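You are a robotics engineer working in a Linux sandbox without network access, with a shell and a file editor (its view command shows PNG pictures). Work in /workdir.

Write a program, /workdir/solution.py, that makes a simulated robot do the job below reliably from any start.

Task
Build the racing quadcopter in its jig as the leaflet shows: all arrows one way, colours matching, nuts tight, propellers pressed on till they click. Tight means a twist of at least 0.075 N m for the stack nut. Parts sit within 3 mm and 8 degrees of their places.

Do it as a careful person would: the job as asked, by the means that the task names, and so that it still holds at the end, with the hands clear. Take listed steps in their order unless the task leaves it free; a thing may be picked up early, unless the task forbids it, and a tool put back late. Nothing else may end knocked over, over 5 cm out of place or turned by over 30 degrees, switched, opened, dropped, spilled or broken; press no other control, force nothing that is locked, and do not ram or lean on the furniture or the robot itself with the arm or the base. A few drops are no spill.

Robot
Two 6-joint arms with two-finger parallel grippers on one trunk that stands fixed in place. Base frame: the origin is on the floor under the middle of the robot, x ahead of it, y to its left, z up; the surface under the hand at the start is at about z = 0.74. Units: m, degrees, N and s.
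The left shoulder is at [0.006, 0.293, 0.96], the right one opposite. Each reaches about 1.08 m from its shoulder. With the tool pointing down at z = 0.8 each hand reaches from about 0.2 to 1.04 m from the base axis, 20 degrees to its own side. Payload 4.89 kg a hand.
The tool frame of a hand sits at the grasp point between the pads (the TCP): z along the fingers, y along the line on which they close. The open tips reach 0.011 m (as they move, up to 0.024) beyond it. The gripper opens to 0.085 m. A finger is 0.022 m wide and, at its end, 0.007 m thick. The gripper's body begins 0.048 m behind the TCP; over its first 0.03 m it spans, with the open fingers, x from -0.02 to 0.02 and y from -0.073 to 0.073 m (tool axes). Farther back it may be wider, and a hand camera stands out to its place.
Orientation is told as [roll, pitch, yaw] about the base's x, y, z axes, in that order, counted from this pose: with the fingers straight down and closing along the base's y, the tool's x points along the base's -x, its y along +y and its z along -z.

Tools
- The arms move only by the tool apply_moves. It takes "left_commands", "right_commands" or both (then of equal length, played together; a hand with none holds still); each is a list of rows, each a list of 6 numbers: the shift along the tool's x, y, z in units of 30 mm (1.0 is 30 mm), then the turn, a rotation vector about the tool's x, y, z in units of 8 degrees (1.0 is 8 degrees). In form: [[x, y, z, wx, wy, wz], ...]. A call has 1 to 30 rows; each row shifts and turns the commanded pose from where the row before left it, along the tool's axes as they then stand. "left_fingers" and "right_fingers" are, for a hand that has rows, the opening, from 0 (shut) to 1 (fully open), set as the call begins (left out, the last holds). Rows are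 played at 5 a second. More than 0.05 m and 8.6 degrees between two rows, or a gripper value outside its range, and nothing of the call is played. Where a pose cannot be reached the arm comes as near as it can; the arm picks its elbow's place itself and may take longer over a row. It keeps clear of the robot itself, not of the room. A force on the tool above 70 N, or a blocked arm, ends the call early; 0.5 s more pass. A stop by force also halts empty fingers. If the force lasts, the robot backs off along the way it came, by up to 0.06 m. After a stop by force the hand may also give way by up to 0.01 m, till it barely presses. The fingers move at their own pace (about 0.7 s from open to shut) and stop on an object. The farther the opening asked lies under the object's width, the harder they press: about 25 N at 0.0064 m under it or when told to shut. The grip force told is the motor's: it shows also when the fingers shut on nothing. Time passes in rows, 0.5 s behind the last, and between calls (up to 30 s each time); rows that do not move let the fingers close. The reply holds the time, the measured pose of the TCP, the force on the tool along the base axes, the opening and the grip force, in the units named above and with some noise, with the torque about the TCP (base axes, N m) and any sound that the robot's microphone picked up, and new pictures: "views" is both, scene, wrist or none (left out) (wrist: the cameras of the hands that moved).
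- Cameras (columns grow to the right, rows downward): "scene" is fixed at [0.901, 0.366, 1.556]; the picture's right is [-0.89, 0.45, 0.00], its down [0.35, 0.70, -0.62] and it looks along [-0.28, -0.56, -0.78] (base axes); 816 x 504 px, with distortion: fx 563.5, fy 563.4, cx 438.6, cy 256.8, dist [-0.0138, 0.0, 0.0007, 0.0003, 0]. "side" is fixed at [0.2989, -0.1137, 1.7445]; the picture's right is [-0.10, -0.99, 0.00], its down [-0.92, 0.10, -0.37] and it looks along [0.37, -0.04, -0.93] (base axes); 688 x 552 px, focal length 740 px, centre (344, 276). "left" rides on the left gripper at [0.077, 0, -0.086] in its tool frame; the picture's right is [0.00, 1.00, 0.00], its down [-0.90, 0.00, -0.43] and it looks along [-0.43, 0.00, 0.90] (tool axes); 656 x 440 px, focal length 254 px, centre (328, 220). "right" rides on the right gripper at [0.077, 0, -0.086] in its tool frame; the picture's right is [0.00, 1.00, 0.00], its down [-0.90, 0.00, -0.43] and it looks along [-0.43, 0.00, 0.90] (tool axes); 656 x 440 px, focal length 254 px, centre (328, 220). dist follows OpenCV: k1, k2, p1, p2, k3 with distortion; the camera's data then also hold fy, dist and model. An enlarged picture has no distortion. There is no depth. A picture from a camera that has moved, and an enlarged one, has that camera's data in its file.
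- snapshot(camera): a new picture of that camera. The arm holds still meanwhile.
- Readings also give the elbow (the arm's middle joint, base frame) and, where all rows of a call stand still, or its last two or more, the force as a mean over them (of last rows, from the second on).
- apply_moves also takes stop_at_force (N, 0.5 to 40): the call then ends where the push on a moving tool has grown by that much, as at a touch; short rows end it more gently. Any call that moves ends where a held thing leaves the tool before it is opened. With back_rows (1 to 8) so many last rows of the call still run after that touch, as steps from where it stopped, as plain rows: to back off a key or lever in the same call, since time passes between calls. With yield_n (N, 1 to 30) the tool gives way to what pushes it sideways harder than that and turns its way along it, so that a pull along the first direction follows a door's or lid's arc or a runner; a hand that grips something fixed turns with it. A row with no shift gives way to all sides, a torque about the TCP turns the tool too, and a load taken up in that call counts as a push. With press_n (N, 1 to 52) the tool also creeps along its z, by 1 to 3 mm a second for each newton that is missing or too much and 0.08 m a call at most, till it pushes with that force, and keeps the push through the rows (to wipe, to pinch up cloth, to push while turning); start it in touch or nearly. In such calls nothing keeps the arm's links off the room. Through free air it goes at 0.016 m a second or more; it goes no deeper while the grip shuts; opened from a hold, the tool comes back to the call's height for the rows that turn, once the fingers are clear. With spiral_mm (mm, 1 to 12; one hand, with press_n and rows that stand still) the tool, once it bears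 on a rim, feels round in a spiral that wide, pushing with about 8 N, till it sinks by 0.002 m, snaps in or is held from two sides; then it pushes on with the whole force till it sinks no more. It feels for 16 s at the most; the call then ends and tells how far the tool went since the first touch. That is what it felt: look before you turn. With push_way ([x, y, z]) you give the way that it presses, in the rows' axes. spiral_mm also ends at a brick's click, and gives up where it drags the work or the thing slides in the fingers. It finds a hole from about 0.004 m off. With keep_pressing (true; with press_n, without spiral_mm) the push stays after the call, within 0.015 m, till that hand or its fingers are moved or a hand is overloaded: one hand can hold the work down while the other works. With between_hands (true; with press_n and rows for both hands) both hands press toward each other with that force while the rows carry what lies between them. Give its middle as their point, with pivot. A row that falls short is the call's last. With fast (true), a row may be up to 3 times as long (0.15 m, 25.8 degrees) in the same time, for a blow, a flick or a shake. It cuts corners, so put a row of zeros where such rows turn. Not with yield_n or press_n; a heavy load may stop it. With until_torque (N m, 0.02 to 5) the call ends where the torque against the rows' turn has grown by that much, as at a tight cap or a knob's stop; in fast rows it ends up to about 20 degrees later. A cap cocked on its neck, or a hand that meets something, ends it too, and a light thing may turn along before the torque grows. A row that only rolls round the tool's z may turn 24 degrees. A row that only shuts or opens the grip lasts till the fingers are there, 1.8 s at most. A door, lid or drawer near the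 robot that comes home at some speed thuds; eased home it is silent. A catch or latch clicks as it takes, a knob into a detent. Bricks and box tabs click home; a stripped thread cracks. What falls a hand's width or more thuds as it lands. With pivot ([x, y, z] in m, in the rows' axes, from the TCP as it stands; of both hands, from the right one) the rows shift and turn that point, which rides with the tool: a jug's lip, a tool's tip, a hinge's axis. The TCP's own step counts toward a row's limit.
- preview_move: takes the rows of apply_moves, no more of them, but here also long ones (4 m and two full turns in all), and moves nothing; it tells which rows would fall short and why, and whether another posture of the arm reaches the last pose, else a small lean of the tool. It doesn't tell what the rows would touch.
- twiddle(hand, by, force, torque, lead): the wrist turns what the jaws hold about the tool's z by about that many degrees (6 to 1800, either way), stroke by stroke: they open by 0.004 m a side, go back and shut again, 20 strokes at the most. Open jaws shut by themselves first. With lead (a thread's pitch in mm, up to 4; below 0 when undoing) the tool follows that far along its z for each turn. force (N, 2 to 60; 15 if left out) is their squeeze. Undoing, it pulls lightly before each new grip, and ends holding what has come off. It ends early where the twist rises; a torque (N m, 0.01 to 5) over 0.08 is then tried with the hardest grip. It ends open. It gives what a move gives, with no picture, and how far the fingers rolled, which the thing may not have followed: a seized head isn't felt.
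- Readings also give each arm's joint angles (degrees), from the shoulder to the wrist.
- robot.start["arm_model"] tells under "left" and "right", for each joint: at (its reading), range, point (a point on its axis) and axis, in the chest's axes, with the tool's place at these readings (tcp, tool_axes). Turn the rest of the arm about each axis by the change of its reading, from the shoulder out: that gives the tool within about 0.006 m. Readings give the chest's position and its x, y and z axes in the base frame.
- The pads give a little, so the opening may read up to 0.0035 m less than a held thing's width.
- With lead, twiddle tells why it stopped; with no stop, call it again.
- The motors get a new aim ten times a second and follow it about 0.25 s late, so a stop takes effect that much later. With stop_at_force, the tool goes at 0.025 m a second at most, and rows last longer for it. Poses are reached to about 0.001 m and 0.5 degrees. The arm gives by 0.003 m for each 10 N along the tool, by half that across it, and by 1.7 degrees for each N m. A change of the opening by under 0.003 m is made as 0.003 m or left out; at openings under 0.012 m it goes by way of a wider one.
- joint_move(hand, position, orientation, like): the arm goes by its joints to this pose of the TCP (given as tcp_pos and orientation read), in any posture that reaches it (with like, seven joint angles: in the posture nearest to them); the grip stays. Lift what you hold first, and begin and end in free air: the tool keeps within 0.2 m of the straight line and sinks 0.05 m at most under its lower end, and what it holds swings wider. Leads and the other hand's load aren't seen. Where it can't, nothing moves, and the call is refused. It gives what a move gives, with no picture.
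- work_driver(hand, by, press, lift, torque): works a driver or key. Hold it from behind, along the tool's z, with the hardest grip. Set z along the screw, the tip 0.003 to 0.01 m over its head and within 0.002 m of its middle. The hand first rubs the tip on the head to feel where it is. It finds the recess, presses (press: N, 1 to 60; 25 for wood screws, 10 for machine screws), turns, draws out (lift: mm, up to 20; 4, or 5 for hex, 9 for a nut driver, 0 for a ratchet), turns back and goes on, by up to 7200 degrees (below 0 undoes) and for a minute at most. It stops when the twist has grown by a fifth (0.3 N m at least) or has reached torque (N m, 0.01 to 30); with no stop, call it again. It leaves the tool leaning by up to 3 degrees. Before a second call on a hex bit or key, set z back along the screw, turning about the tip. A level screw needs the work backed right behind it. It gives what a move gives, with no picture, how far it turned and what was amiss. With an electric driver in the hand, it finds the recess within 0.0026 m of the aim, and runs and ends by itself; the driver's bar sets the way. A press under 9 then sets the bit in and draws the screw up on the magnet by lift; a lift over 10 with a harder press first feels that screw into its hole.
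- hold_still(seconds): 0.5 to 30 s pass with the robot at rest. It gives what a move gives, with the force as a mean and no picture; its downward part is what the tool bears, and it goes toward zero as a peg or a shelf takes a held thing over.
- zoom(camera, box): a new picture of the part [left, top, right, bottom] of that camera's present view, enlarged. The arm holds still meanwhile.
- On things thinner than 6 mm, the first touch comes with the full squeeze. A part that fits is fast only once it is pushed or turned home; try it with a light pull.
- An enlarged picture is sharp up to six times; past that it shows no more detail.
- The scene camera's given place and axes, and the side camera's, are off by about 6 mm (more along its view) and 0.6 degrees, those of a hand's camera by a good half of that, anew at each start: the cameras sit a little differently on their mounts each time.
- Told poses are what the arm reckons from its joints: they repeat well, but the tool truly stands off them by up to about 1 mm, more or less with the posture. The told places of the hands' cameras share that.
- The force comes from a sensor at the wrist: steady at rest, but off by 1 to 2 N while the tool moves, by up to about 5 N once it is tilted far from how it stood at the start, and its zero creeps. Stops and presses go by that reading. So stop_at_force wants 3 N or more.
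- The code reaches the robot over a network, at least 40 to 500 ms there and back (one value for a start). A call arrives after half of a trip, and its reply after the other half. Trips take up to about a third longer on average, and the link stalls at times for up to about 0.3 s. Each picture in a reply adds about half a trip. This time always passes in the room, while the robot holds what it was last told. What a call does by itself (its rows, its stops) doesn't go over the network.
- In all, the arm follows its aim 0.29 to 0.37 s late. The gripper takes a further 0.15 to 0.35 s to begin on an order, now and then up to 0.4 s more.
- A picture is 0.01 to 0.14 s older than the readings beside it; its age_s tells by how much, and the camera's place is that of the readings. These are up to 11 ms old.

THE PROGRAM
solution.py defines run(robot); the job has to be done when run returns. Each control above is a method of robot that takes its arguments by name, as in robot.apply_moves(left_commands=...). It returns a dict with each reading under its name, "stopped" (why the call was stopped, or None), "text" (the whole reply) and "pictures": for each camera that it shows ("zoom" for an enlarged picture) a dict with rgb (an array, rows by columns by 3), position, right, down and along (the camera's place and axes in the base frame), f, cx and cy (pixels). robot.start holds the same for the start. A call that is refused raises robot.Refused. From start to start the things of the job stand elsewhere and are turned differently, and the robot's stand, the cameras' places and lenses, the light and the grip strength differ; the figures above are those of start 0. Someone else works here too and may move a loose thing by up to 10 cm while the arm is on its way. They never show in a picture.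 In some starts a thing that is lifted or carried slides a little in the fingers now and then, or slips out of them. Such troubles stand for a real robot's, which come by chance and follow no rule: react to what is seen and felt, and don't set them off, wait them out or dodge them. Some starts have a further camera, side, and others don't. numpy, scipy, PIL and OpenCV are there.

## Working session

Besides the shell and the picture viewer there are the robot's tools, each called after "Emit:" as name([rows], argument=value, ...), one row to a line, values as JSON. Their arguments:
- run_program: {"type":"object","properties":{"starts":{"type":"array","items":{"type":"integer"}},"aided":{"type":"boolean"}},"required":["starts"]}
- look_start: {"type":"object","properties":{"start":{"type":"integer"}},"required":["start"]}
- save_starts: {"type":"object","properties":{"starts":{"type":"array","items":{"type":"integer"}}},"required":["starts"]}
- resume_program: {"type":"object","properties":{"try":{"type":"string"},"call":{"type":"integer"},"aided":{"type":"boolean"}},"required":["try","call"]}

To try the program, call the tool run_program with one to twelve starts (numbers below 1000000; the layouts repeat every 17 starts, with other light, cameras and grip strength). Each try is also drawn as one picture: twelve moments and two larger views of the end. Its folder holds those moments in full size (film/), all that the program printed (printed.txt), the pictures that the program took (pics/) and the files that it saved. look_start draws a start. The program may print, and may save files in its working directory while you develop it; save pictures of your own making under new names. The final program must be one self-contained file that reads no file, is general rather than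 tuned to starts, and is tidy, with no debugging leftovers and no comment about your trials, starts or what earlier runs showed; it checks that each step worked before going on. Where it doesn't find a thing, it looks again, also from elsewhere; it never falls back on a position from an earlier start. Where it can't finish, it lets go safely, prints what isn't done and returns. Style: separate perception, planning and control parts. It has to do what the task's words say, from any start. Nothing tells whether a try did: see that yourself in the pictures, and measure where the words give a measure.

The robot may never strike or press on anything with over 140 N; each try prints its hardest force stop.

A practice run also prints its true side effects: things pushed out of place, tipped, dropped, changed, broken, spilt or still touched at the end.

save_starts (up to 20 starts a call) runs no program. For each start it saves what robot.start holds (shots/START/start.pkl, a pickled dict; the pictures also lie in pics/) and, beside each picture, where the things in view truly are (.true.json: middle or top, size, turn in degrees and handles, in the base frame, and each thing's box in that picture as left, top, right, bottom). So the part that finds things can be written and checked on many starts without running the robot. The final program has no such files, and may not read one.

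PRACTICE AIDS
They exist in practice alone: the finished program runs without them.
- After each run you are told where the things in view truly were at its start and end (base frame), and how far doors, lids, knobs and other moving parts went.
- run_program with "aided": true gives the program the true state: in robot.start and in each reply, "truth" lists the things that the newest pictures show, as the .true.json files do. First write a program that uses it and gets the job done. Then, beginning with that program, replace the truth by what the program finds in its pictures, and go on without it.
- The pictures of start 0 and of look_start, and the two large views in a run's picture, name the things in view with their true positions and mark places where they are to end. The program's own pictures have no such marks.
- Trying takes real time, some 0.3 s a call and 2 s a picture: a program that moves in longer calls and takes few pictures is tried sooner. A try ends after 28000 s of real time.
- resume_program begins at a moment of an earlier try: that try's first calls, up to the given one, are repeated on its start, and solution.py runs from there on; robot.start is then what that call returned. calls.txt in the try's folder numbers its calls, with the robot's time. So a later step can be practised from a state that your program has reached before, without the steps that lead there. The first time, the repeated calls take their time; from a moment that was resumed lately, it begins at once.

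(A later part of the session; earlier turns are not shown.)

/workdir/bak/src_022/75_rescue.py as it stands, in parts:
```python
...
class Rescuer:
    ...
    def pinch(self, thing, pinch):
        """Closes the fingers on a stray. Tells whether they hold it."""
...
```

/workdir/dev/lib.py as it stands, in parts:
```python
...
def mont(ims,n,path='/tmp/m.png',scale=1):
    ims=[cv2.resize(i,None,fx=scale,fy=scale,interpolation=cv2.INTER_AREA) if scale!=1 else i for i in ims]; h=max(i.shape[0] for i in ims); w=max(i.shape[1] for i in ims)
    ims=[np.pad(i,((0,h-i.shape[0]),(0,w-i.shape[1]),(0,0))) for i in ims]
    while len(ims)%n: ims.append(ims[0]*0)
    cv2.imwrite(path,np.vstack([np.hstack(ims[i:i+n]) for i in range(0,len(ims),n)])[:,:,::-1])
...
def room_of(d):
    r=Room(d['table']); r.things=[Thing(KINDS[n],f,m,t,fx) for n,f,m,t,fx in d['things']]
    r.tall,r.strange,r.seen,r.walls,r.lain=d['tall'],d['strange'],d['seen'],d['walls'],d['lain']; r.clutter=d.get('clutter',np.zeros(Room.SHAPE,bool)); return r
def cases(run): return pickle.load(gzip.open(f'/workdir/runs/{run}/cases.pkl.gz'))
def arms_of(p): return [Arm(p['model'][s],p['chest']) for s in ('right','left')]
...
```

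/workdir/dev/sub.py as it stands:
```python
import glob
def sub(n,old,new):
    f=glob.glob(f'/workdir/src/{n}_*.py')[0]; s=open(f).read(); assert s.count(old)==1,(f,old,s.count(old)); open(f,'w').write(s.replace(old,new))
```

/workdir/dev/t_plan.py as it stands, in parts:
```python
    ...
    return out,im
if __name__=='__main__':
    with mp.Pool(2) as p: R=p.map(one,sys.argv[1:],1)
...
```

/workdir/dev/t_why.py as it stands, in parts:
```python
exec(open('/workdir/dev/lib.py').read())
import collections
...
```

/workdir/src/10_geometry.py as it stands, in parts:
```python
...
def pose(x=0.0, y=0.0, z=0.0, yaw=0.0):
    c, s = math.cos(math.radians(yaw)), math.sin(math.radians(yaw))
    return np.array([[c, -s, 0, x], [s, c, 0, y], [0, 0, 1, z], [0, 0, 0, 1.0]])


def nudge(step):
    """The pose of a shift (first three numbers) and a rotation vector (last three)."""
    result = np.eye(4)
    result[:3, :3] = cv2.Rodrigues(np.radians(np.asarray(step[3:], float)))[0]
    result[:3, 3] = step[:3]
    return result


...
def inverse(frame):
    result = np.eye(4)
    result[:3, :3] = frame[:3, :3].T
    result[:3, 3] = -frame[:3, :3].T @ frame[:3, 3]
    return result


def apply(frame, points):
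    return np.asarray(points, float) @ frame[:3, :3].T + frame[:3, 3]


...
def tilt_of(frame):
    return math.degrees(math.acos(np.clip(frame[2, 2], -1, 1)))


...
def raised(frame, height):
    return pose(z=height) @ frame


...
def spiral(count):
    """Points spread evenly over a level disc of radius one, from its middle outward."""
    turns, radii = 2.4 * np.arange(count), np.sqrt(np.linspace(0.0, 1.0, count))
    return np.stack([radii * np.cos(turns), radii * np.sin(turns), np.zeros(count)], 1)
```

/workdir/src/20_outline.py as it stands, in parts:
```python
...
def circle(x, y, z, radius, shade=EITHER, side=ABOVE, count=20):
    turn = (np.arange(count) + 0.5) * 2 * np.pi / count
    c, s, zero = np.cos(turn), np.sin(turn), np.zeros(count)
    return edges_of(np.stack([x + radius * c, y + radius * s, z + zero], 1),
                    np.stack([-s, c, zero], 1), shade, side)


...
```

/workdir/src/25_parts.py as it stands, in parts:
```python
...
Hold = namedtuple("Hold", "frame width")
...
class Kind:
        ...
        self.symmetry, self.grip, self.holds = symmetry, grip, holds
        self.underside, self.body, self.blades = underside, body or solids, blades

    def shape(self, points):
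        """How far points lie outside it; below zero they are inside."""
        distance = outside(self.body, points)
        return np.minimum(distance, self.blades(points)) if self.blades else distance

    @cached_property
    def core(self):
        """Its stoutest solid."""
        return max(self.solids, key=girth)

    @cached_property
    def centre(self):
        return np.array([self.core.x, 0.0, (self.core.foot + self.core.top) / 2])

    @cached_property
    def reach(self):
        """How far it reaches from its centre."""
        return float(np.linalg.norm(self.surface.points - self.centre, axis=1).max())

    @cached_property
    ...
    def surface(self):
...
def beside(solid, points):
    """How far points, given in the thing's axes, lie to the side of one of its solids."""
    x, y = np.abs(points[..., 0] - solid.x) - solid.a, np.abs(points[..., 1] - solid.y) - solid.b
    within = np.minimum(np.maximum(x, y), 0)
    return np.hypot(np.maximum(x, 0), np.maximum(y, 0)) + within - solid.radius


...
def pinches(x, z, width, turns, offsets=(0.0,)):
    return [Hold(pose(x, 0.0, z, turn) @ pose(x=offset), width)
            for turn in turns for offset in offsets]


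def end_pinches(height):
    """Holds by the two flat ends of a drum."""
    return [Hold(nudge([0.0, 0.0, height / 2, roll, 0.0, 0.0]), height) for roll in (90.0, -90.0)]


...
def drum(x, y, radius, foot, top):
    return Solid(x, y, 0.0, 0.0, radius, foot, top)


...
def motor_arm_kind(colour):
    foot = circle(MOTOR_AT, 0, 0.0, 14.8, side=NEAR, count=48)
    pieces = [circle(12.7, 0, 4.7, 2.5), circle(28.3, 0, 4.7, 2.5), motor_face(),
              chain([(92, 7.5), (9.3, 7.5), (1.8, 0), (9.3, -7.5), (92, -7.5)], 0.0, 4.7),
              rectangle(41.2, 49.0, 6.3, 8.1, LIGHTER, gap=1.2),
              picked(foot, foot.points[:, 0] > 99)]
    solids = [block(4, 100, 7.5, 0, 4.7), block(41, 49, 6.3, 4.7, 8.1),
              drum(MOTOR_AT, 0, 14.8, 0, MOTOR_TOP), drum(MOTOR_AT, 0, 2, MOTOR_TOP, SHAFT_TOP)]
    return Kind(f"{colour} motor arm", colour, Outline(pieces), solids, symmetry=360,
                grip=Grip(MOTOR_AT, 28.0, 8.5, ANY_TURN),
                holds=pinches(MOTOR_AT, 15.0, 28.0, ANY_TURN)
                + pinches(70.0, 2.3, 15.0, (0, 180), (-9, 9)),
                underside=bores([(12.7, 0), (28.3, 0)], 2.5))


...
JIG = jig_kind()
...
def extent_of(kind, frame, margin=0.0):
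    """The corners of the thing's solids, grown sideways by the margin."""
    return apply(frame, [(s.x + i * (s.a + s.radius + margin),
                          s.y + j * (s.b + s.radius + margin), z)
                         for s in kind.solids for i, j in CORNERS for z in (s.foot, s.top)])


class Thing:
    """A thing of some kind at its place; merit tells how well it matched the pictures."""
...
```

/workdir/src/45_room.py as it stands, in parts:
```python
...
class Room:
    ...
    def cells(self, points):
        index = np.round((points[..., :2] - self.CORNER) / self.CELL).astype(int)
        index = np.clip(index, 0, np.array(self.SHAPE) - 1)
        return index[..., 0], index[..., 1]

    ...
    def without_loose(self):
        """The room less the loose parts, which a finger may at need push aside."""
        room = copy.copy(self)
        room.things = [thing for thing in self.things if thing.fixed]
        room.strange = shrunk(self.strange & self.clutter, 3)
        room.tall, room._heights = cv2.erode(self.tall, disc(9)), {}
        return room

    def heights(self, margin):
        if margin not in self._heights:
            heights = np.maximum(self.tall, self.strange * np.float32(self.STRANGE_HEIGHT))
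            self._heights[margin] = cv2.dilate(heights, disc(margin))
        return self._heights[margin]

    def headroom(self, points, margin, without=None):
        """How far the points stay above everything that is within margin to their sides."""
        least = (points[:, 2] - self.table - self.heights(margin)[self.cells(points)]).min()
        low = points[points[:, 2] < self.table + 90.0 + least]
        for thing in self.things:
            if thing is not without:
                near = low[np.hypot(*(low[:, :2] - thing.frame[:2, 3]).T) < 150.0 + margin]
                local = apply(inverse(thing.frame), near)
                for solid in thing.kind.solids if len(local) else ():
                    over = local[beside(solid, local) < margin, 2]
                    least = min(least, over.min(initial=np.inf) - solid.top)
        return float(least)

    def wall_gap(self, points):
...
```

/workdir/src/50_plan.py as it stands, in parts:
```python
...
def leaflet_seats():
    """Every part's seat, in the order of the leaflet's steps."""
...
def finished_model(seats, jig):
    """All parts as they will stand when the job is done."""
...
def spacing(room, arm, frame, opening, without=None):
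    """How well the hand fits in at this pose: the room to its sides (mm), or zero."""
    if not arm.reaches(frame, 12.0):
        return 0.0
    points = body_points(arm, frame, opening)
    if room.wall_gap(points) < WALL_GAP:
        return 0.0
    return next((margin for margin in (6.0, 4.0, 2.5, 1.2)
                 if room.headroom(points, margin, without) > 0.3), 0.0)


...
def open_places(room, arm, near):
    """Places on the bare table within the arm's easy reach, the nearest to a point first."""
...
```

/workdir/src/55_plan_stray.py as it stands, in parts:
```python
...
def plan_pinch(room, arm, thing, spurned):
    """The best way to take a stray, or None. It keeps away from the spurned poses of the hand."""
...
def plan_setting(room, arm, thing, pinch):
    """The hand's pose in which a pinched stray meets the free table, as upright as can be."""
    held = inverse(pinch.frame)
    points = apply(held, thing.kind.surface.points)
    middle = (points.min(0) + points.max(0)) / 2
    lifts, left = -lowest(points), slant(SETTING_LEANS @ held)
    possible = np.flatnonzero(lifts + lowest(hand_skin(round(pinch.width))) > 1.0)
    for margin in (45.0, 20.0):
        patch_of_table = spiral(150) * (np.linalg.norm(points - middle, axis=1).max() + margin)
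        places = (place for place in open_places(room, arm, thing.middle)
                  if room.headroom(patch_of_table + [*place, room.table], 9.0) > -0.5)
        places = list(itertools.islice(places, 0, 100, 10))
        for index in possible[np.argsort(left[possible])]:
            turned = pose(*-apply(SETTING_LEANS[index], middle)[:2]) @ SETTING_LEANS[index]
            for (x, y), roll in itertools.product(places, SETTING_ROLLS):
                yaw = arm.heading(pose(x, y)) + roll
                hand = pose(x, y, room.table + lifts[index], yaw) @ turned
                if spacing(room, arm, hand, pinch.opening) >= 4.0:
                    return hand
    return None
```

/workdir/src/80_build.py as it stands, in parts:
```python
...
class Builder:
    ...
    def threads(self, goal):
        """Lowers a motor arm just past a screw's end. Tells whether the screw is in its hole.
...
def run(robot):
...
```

View /tmp/m.png

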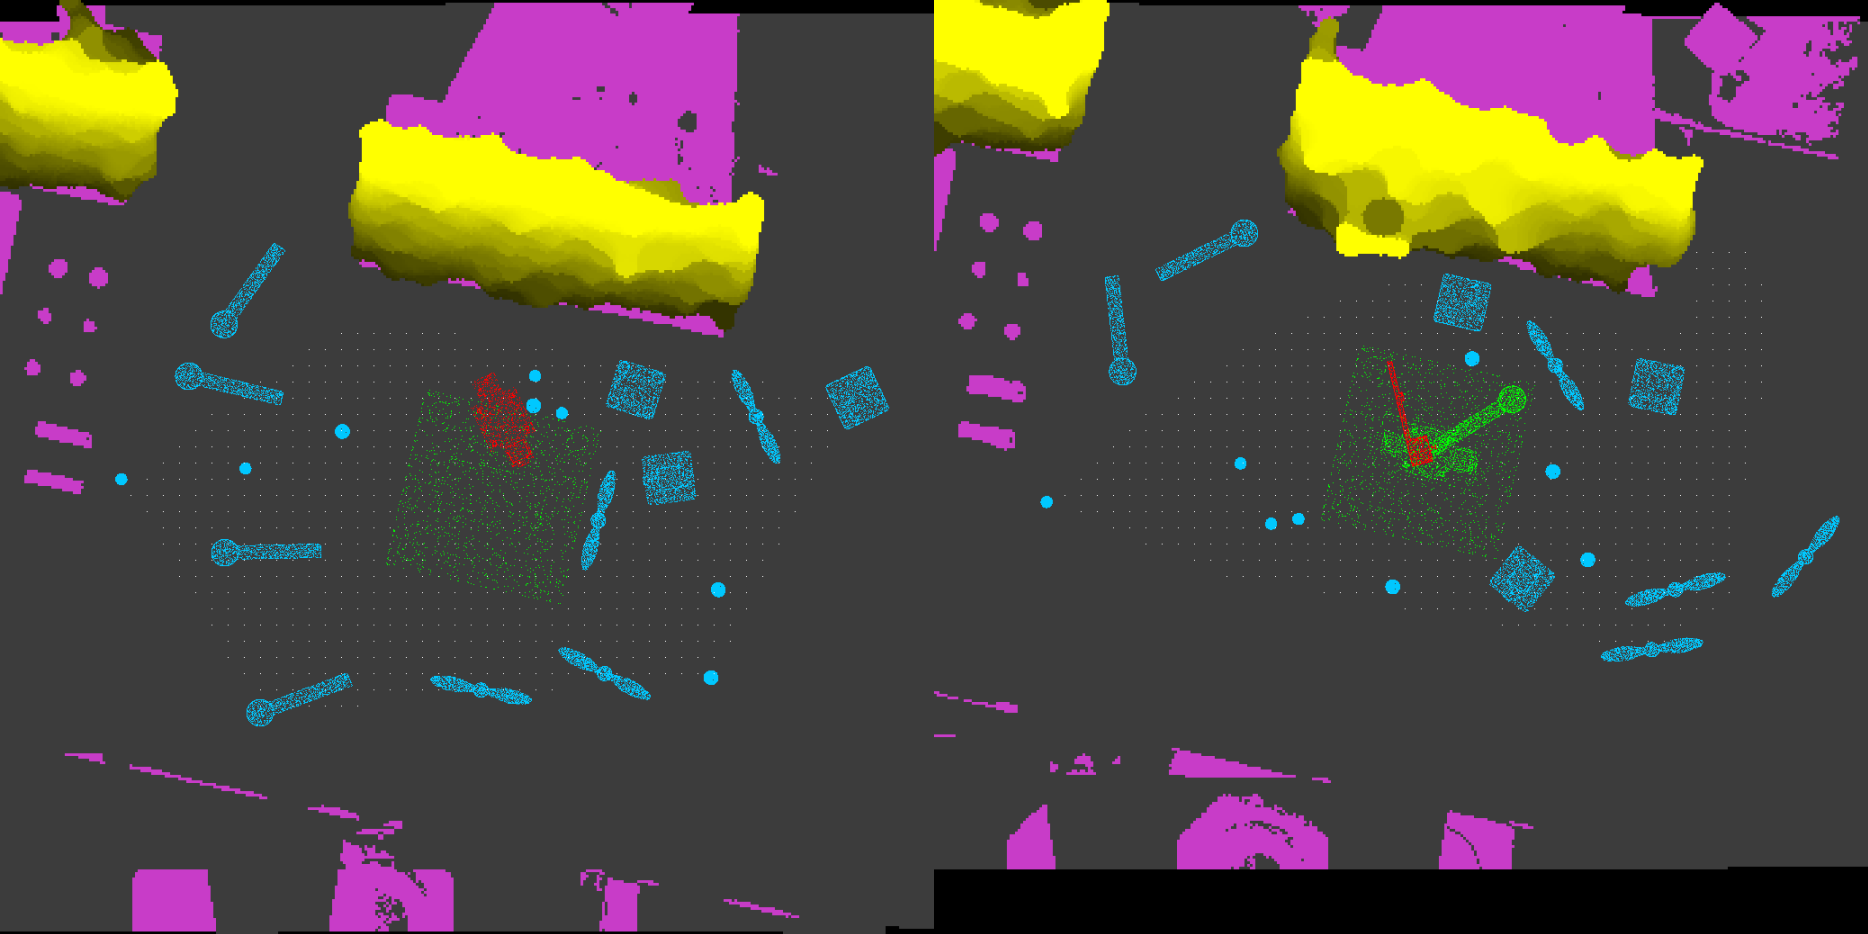

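```bash
cd /workdir && python3 - <<'E'
exec(open('dev/sub.py').read())
sub(55,"""    for margin in (45.0, 20.0):
        patch_of_table = spiral(150) * (np.linalg.norm(points - middle, axis=1).max() + margin)
        places = (place for place in open_places(room, arm, thing.middle)
                  if room.headroom(patch_of_table + [*place, room.table], 9.0) > -0.5)
        places = list(itertools.islice(places, 0, 100, 10))
""","""    size = np.linalg.norm(points - middle, axis=1).max()
    for clearing in (size + 45.0, size + 20.0, size, 0.6 * size):
        places = (place for place in open_places(room, arm, thing.middle)
                  if room.headroom(clearing * spiral(150) + [*place, room.table], 9.0) > -0.5)
        places = list(itertools.islice(places, 0, 100, 10))
""")
sub(55,"""                if spacing(room, arm, hand, pinch.opening) >= 4.0:
                    return hand
""","""                if spacing(room, arm, hand, pinch.opening) >= 4.0 \\
                        and room.headroom(apply(hand, points), 9.0) > -0.5:
                    return hand
""")
sub(25,'''def end_pinches(height):
    """Holds by the two flat ends of a drum."""
    return [Hold(nudge([0.0, 0.0, height / 2, roll, 0.0, 0.0]), height) for roll in (90.0, -90.0)]
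''','''def flat_pinches(height, places=(0.0,)):
    """Holds by the top and the underside."""
    return [Hold(nudge([x, 0.0, height / 2, roll, 0.0, 0.0]), height)
            for x in places for roll in (90.0, -90.0)]
''')
s=open('src/25_parts.py').read().replace('end_pinches','flat_pinches'); open('src/25_parts.py','w').write(s)
sub(25,"""                + pinches(70.0, 2.3, 15.0, (0, 180), (-9, 9)),
""","""                + pinches(70.0, 2.3, 15.0, (0, 180), (-9, 9)) + flat_pinches(4.7, (64.0, 80.0)),
""")
E
python3 dev/t_why.py 029_start69 029_start72
python3 - <<'E'
import glob,re,collections
c=collections.Counter(); d=collections.Counter(); n=0
for f in sorted(glob.glob('/workdir/runs/0[12]*_start*/trace.txt')):
    T=open(f).read().splitlines(); n+=1
    for i,l in enumerate(T):
        if l.startswith('SLIP'):
            k=re.match(r'SLIP (.*?) \[',l); k=k[1].replace('red ','').replace('blue ','') if k else l
            (d if any(x.startswith('DROP') for x in T[max(0,i-4):i]) else c)[k]+=1
print(n,'natural',c,'\ndrop',d)
E
```

```text
all R pinch ([67.42, -19.39, 2.35, -170.0, 88.63, 15.63], 4.7, 20.7, 4) setting 90 30.4
all L pinch ([71.42, -20.38, 2.35, 20.0, 84.57, 30.78], 4.7, 14.7, 7) setting 90 19.0
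fixed R pinch ([67.42, -19.39, 2.35, -170.0, 88.63, 15.63], 4.7, 20.7, 4) setting 90 17.9
fixed L pinch ([71.42, -20.38, 2.35, 20.0, 84.57, 30.78], 4.7, 14.7, 7) setting 90 11.9
{((28.0, 110), 'part'): 1688, ((28.0, 110), 'room'): 1653, ((28.0, 110), 'table'): 89, ((28.0, 110), 'reach'): 50, ((4.7, 80), 'reach'): 143, ((4.7, 80), 'room'): 80, ((4.7, 80), 'part'): 246, ((4.7, 64), 'reach'): 138, ((4.7, 64), 'room'): 69, ((4.7, 64), 'ok'): 29, ((4.7, 64), 'part'): 223, ((4.7, 80), 'table'): 11, ((4.7, 64), 'table'): 21}
all R pinch ([38.3, 0.0, 37.94, 0.0, 0.0, 10.0], 21.0, 31.0, 10) setting 2 3.9
all L pinch ([38.3, 0.0, 37.94, 0.0, 0.0, 10.0], 21.0, 31.0, 10) setting 2 2.7
fixed R pinch ([0.0, 0.0, 16.65, 0.0, 0.0, 0.0], 54.0, 70.0, 0) setting 8 2.5
fixed L pinch ([3.01, 0.0, 18.38, 0.0, 0.0, 10.0], 54.0, 70.0, 10) setting 6 2.0
{((21.0, 39), 'ok'): 59, ((21.0, 39), 'part'): 301, ((21.0, 39), 'room'): 118, ((54.0, 0), 'room'): 279, ((54.0, 0), 'table'): 715, ((54.0, 0), 'part'): 464, ((21.0, 39), 'table'): 42, ((54.0, 0), 'reach'): 33, ((54.0, 0), 'ok'): 26}
77 natural Counter({'motor arm': 6, 'propeller': 3, 'speed controller': 2, 'bottom plate': 2, 'spacer sleeve': 1}) 
drop Counter({'bottom plate': 7, 'motor arm': 6, 'spacer sleeve': 6, 'propeller': 6, 'stack nut': 4, 'speed controller': 2, 'flight controller': 1, 'top plate': 1})
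```

```bash
cd /workdir && cat > dev/t_fall.py <<'E'
"""Synthetic resting poses on the jig: how many can be taken up?  t_fall.py SEATS COUNT [seed]"""
exec(open('/workdir/dev/lib.py').read())
import multiprocessing as mp
cv2.setNumThreads(1)
C,P=cases('029_start69'); p=P[-1]; seats=leaflet_seats(); arms=arms_of(p)
def scene(k):
    room=room_of(p['room']); jig=next(t for t in room.things if t.kind is JIG); model=finished_model(seats,jig)
    loose=[t for t in room.things if not t.fixed]
    room.things=[jig]+model[:k]+(loose if k<5 else [t for t in loose if 'prop' in t.kind.name])
    return room,jig,model
def field(room,jig):
    g=np.arange(-260,260,.5); X,Y=np.meshgrid(g,g,indexing='ij'); W=apply(jig.frame,np.stack([X,Y,0*X],-1)); H=np.zeros(X.shape)
    for t in room.things:
        if t.fixed:
            l=apply(inverse(t.frame),W)
            for s in t.kind.solids: H=np.maximum(H,(beside(s,l)<0)*(t.frame[2,3]-room.table+s.top))
    return H
def settle(kind,H,F,rng):
    pts=kind.surface.points; com=np.array([95.,0,9]) if 'arm' in kind.name else pts.mean(0)
    def rest(F):
        q=apply(F,pts); i=np.clip(((q[:,:2]+260)*2).astype(int),0,1039)
        return raised(F,(H[i[:,0],i[:,1]]-q[:,2]).max())
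    F=rest(F); e=apply(F,com)[2]
    for it in range(2500):
        s=rng.uniform(.05,1); c=apply(F,com)
        G=rest(pose(*c)@nudge(rng.normal(0,s,6)*[.5,.5,0,2.5,2.5,1.5])@pose(*-c)@F); g=apply(G,com)[2]
        if g<e-.01: F,e=G,g
    return F
def one(a):
    k,seed=a; rng=np.random.default_rng(seed*100+k); room,jig,model=scene(k); kind=seats[k].kind; H=field(room,jig)
    S=inverse(jig.frame)@model[k].frame
    R=nudge([0,0,0,*rng.normal(0,15,2),0]) if rng.random()<.5 else nudge([0,0,0,*Rotation.random(random_state=seed*100+k).as_rotvec(degrees=True)])
    F=pose(*rng.normal(0,rng.choice([6,25,50]),2))@S@pose(*kind.centre)@pose(yaw=rng.normal(0,40))@R@pose(*-kind.centre)
    F=settle(kind,H,F,rng); thing=Thing(kind,jig.frame@F); t=time.time()
    for n,(r,arm) in enumerate(itertools.product((room,room.without_loose()),arms)):
        pinch=plan_pinch(r,arm,thing,[])
        if pinch and plan_setting(room,arm,thing,pinch) is not None: return k,seed,n,F,time.time()-t
    return k,seed,-1,F,time.time()-t
def picture(k,F):
    room,jig,model=scene(k); H=field(room,jig); im=cv2.applyColorMap(np.uint8(np.clip(H*3.2,0,255)),cv2.COLORMAP_BONE)
    q=apply(F,seats[k].kind.surface.points)
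    for x,y,z in q[np.argsort(q[:,2])]: cv2.circle(im,(int((y+260)*2),int((x+260)*2)),1,(255,int(np.clip(z*3.2,0,255)),0),-1)
    im=im[260:780,260:780].copy(); cv2.putText(im,f'{k} z{apply(F,seats[k].kind.centre)[2]:.0f} t{tilt_of(F):.0f}',(5,25),0,.8,(0,255,0),2); return im
if __name__=='__main__':
    ks=[int(x) for x in sys.argv[1].split(',')]; n=int(sys.argv[2]); s0=int(sys.argv[3]) if len(sys.argv)>3 else 0
    with mp.Pool(2) as pool: R=pool.map(one,[(k,s) for k in ks for s in range(s0,s0+n)],1)
    for k in ks: print(k,seats[k].kind.name,''.join('X' if r[2]<0 else str(r[2]) for r in R if r[0]==k),'t %.0f'%max(r[4] for r in R if r[0]==k))
    bad=[r for r in R if r[2]<0]; pickle.dump(bad,open('/tmp/fall.pkl','wb'))
    if bad: mont([picture(r[0],r[3]) for r in bad[:24]],6,scale=.62)
E
time timeout 560 python3 dev/t_fall.py 5,7,9,10,11,13,15,17,19 16
```

```text
real	9m20.008s
user	0m0.439s
sys	0m0.067s
```

```bash
cd /workdir && pkill -f t_fall; export OMP_NUM_THREADS=1 OPENBLAS_NUM_THREADS=1; cat > /tmp/a.py <<'E'
src=open('/workdir/dev/t_fall.py').read().split("if __name__")[0]; exec(src)
import cProfile,pstats
for k in (5,7,13,17):
    t=time.time(); r=one((k,0)); print(k,r[2],round(r[4],1),round(time.time()-t,1),flush=True)
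cProfile.run('one((13,1))','/tmp/prof'); pstats.Stats('/tmp/prof').sort_stats('cumtime').print_stats(12)
E
timeout 300 python3 /tmp/a.py | cut -c1-150 | grep -v '^$' | head -30
```

```text
5 0 6.0 6.8
7 0 3.7 4.5
13 -1 157.9 158.9
17 0 7.3 8.4
Thu Dec 24 07:28:12 2026    /tmp/prof
         10644775 function calls in 40.523 seconds
   Ordered by: cumulative time
   List reduced from 200 to 12 due to restriction <12>
   ncalls  tottime  percall  cumtime  percall filename:lineno(function)
        1    0.000    0.000   40.523   40.523 {built-in method builtins.exec}
        1    0.000    0.000   40.522   40.522 <string>:1(<module>)
        1    0.001    0.001   40.522   40.522 <string>:29(one)
        1    0.070    0.070   38.847   38.847 /workdir/src/55_plan_stray.py:53(plan_pinch)
     4939    0.019    0.000   36.880    0.007 /workdir/src/50_plan.py:55(spacing)
    18385   11.717    0.001   34.830    0.002 /workdir/src/45_room.py:214(headroom)
     4486    0.006    0.000   34.419    0.008 {built-in method builtins.next}
     4492    0.015    0.000   34.413    0.008 /workdir/src/50_plan.py:62(<genexpr>)
   896573   17.746    0.000   17.746    0.000 /workdir/src/25_parts.py:89(beside)
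   372552    3.025    0.000    3.090    0.000 /workdir/src/10_geometry.py:35(apply)
   363983    1.339    0.000    2.012    0.000 /workdir/src/10_geometry.py:28(inverse)
     7244    0.016    0.000    1.599    0.000 /workdir/src/55_plan_stray.py:55(passes_part)
```

```bash
cd /workdir && python3 - <<'E'
exec(open('dev/sub.py').read())
sub(45,'''    def headroom(self, points, margin, without=None):
        """How far the points stay above everything that is within margin to their sides."""
        least = (points[:, 2] - self.table - self.heights(margin)[self.cells(points)]).min()
        low = points[points[:, 2] < self.table + 90.0 + least]
        for thing in self.things:
            if thing is not without:
                near = low[np.hypot(*(low[:, :2] - thing.frame[:2, 3]).T) < 150.0 + margin]
                local = apply(inverse(thing.frame), near)
                for solid in thing.kind.solids if len(local) else ():
                    over = local[beside(solid, local) < margin, 2]
                    least = min(least, over.min(initial=np.inf) - solid.top)
        return float(least)
''','''    def headroom(self, points, margin, without=None, enough=np.inf):
        """How far the points stay above everything that is within margin to their sides."""
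        over_map = points[:, 2] - self.table - self.heights(margin)[self.cells(points)]
        least = over_map.min(initial=enough)
        low = points[points[:, 2] < self.table + 90.0 + least]
        for thing in self.things:
            if thing is not without:
                local = (low - thing.frame[:3, 3]) @ thing.frame[:3, :3]
                local = local[(np.abs(local) < thing.kind.bounds + [margin, margin, least]).all(1)
                              | (local[:, 2] < 0.0)]
                for solid in thing.kind.solids if len(local) else ():
                    over = local[beside(solid, local) < margin, 2]
                    least = min(least, over.min(initial=np.inf) - solid.top)
        return float(least)
''')
sub(45,'''                local = local[(np.abs(local) < thing.kind.bounds + [margin, margin, least]).all(1)
                              | (local[:, 2] < 0.0)]
''','''                length, width, height = thing.kind.bounds
                local = local[(np.abs(local[:, 0]) < length + margin) & (local[:, 2] < height + least)
                              & (np.abs(local[:, 1]) < width + margin)]
''')
sub(25,'''    @cached_property
    def all_round(self):''','''    @cached_property
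    def bounds(self):
        """How far it reaches along each of its axes."""
        return np.abs(extent_of(self, np.eye(4))).max(0)

    @cached_property
    def all_round(self):''')
sub(50,'''    return next((margin for margin in (6.0, 4.0, 2.5, 1.2)
                 if room.headroom(points, margin, without) > 0.3), 0.0)
''','''    margins = itertools.takewhile(lambda margin: room.headroom(points, margin, without, 1.0) > 0.3,
                                  (1.2, 2.5, 4.0, 6.0))
    return max(margins, default=0.0)
''')
E
export OMP_NUM_THREADS=1 OPENBLAS_NUM_THREADS=1; timeout 300 python3 /tmp/a.py | cut -c1-150 | grep -v '^$' | head -22; awk 'length>100' src/45*
```

```text
5 0 1.4 2.3
7 0 0.9 1.7
13 -1 29.2 30.2
17 0 1.4 2.6
Thu Dec 24 07:29:21 2026    /tmp/prof
         4158427 function calls in 8.856 seconds
   Ordered by: cumulative time
   List reduced from 200 to 12 due to restriction <12>
   ncalls  tottime  percall  cumtime  percall filename:lineno(function)
        1    0.000    0.000    8.856    8.856 {built-in method builtins.exec}
        1    0.000    0.000    8.856    8.856 <string>:1(<module>)
        1    0.001    0.001    8.856    8.856 <string>:29(one)
        1    0.039    0.039    7.449    7.449 /workdir/src/55_plan_stray.py:53(plan_pinch)
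     4939    0.010    0.000    5.652    0.001 /workdir/src/50_plan.py:55(spacing)
     4957    1.799    0.000    3.812    0.001 /workdir/src/45_room.py:214(headroom)
    15661    0.005    0.000    3.635    0.000 {built-in method builtins.max}
     4501    0.004    0.000    3.631    0.001 /workdir/src/50_plan.py:62(<lambda>)
   167342    2.928    0.000    2.928    0.000 /workdir/src/25_parts.py:94(beside)
     7244    0.008    0.000    1.511    0.000 /workdir/src/55_plan_stray.py:55(passes_part)
     7245    0.006    0.000    1.509    0.000 {built-in method builtins.all}
    24360    0.042    0.000    1.496    0.000 /workdir/src/55_plan_stray.py:57(<genexpr>)
                local = local[(np.abs(local[:, 0]) < length + margin) & (local[:, 2] < height + least)
```

```bash
cd /workdir && python3 - <<'E'
exec(open('dev/sub.py').read())
sub(45,'''                length, width, height = thing.kind.bounds
                local = local[(np.abs(local[:, 0]) < length + margin) & (local[:, 2] < height + least)
                              & (np.abs(local[:, 1]) < width + margin)]
''','''                near = (np.abs(local[:, :2]) < thing.kind.bounds[:2] + margin).all(1)
                local = local[near & (local[:, 2] < thing.kind.bounds[2] + least)]
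''')
E
export OMP_NUM_THREADS=1 OPENBLAS_NUM_THREADS=1; time timeout 570 python3 dev/t_fall.py 5,7,9,10,11,13,15,17,19 16
```

```text
real	9m30.010s
user	0m0.327s
sys	0m0.043s
```

View /tmp/m.png

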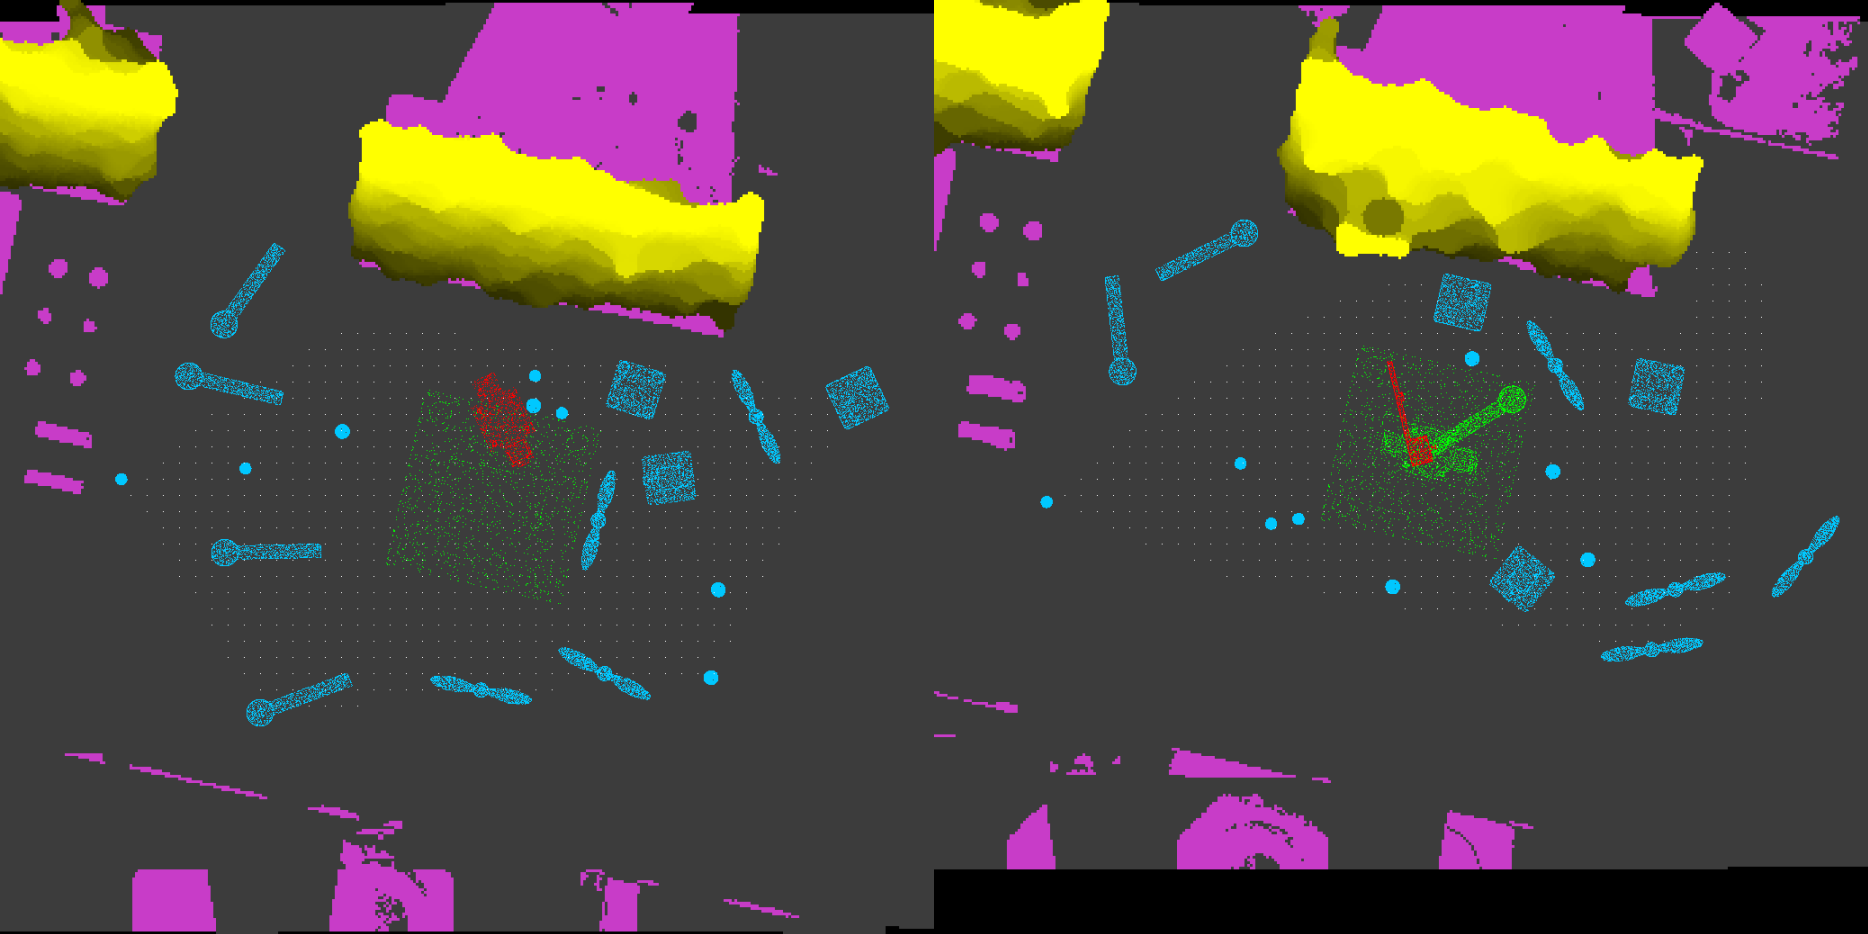

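```bash
cd /workdir && pkill -f t_fall; python3 - <<'E'
s=open('dev/t_fall.py').read()
s=s[:s.index("if __name__")]+'''if __name__=='__main__':
    ks=[int(x) for x in sys.argv[1].split(',')]; n=int(sys.argv[2]); s0=int(sys.argv[3]) if len(sys.argv)>3 else 0
    for k in ks:
        R=[one((k,s)) for s in range(s0,s0+n)]
        print(k,seats[k].kind.name,''.join('X' if r[2]<0 else str(r[2]) for r in R),'t %.0f'%max(r[4] for r in R),flush=True)
        pickle.dump(R,open(f'/tmp/fall_{k}.pkl','wb'))
'''
open('dev/t_fall.py','w').write(s)
E
export OMP_NUM_THREADS=1 OPENBLAS_NUM_THREADS=1
(python3 dev/t_fall.py 5,7,11,13,0,2 16 > /tmp/f1.txt 2>&1 &) ; (python3 dev/t_fall.py 10,17,19,9,15,4 16 > /tmp/f2.txt 2>&1 &) ; sleep 420; cat /tmp/f1.txt /tmp/f2.txt
```

```text
5 speed controller 0000000000000X00 t 22
7 spacer sleeve 00XXX0X000X0000X t 45
11 top plate 0000000000000000 t 4
10 flight controller 00000X0000000000 t 5
17 blue propeller 0X00000XXX000X00 t 7
19 blue propeller XXX0XXX0XXXX00XX t 11
9 spacer sleeve 0000XXX00X0000X0 t 55
```

```bash
cd /workdir && cat > dev/t_fallpic.py <<'E'
exec(open('/workdir/dev/t_fall.py').read().split("if __name__")[0])
bad=[r for k in sys.argv[1].split(',') for r in pickle.load(open(f'/tmp/fall_{k}.pkl','rb')) if r[2]<0]
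mont([picture(r[0],r[3]) for r in bad[:24]],6,scale=.62)
E
python3 dev/t_fallpic.py 5,10,7,9,17,19; cat /tmp/f1.txt /tmp/f2.txt | tail -12
```

```text
5 speed controller 0000000000000X00 t 22
7 spacer sleeve 00XXX0X000X0000X t 45
11 top plate 0000000000000000 t 4
10 flight controller 00000X0000000000 t 5
17 blue propeller 0X00000XXX000X00 t 7
19 blue propeller XXX0XXX0XXXX00XX t 11
9 spacer sleeve 0000XXX00X0000X0 t 55
```

View /tmp/m.png

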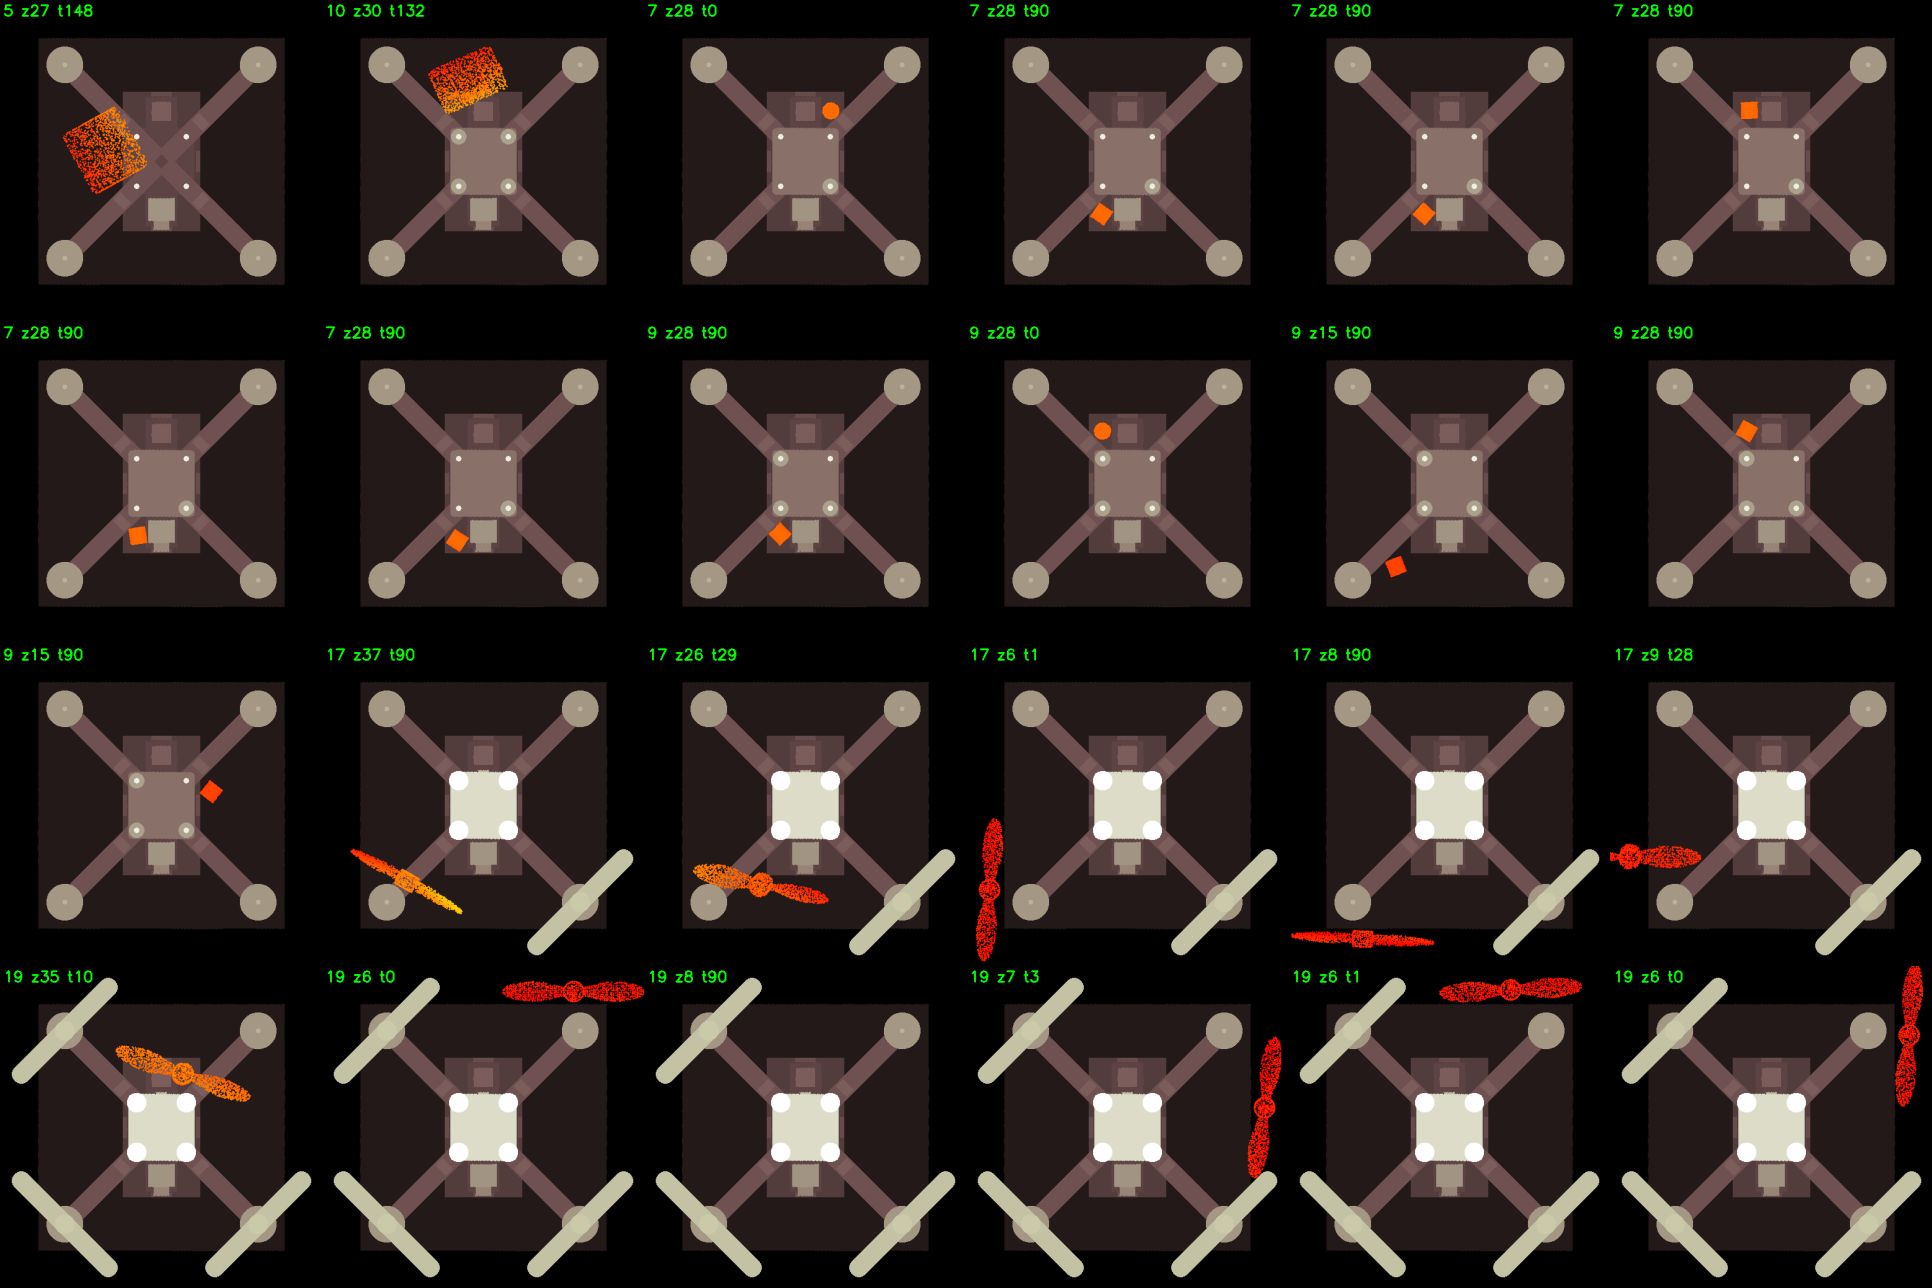

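```bash
sleep 200; cat /tmp/f1.txt /tmp/f2.txt; ps aux | grep t_fall | head -3
```

```text
5 speed controller 0000000000000X00 t 22
7 spacer sleeve 00XXX0X000X0000X t 45
11 top plate 0000000000000000 t 4
10 flight controller 00000X0000000000 t 5
17 blue propeller 0X00000XXX000X00 t 7
19 blue propeller XXX0XXX0XXXX00XX t 11
9 spacer sleeve 0000XXX00X0000X0 t 55
15 stack nut 0XX00000000X0XX0 t 61
4 blue motor arm 0000000000000000 t 3
agent    10217  0.0  0.0   4320  2656 ?        S    07:51   0:00 grep t_fall
```

```bash
cd /workdir; cat /tmp/f1.txt /tmp/f2.txt; ps aux | grep t_fall | grep -v grep | cut -c1-100; git status 2>/dev/null | head -3; diff -rq src bak/src_029
```

```text
5 speed controller 0000000000000X00 t 22
7 spacer sleeve 00XXX0X000X0000X t 45
11 top plate 0000000000000000 t 4
13 stack nut X00X00XX00XX0XXX t 63
0 bottom plate 0000000000000000 t 0
2 blue motor arm 0000000000000000 t 4
10 flight controller 00000X0000000000 t 5
17 blue propeller 0X00000XXX000X00 t 7
19 blue propeller XXX0XXX0XXXX00XX t 11
9 spacer sleeve 0000XXX00X0000X0 t 55
15 stack nut 0XX00000000X0XX0 t 61
4 blue motor arm 0000000000000000 t 3
Files src/25_parts.py and bak/src_029/25_parts.py differ
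Files src/45_room.py and bak/src_029/45_room.py differ
Files src/50_plan.py and bak/src_029/50_plan.py differ
Files src/55_plan_stray.py and bak/src_029/55_plan_stray.py differ
Files src/80_build.py and bak/src_029/80_build.py differ
```

```bash
cd /workdir && python3 dev/t_fallpic.py 13,15
```

```text
(no output)
```

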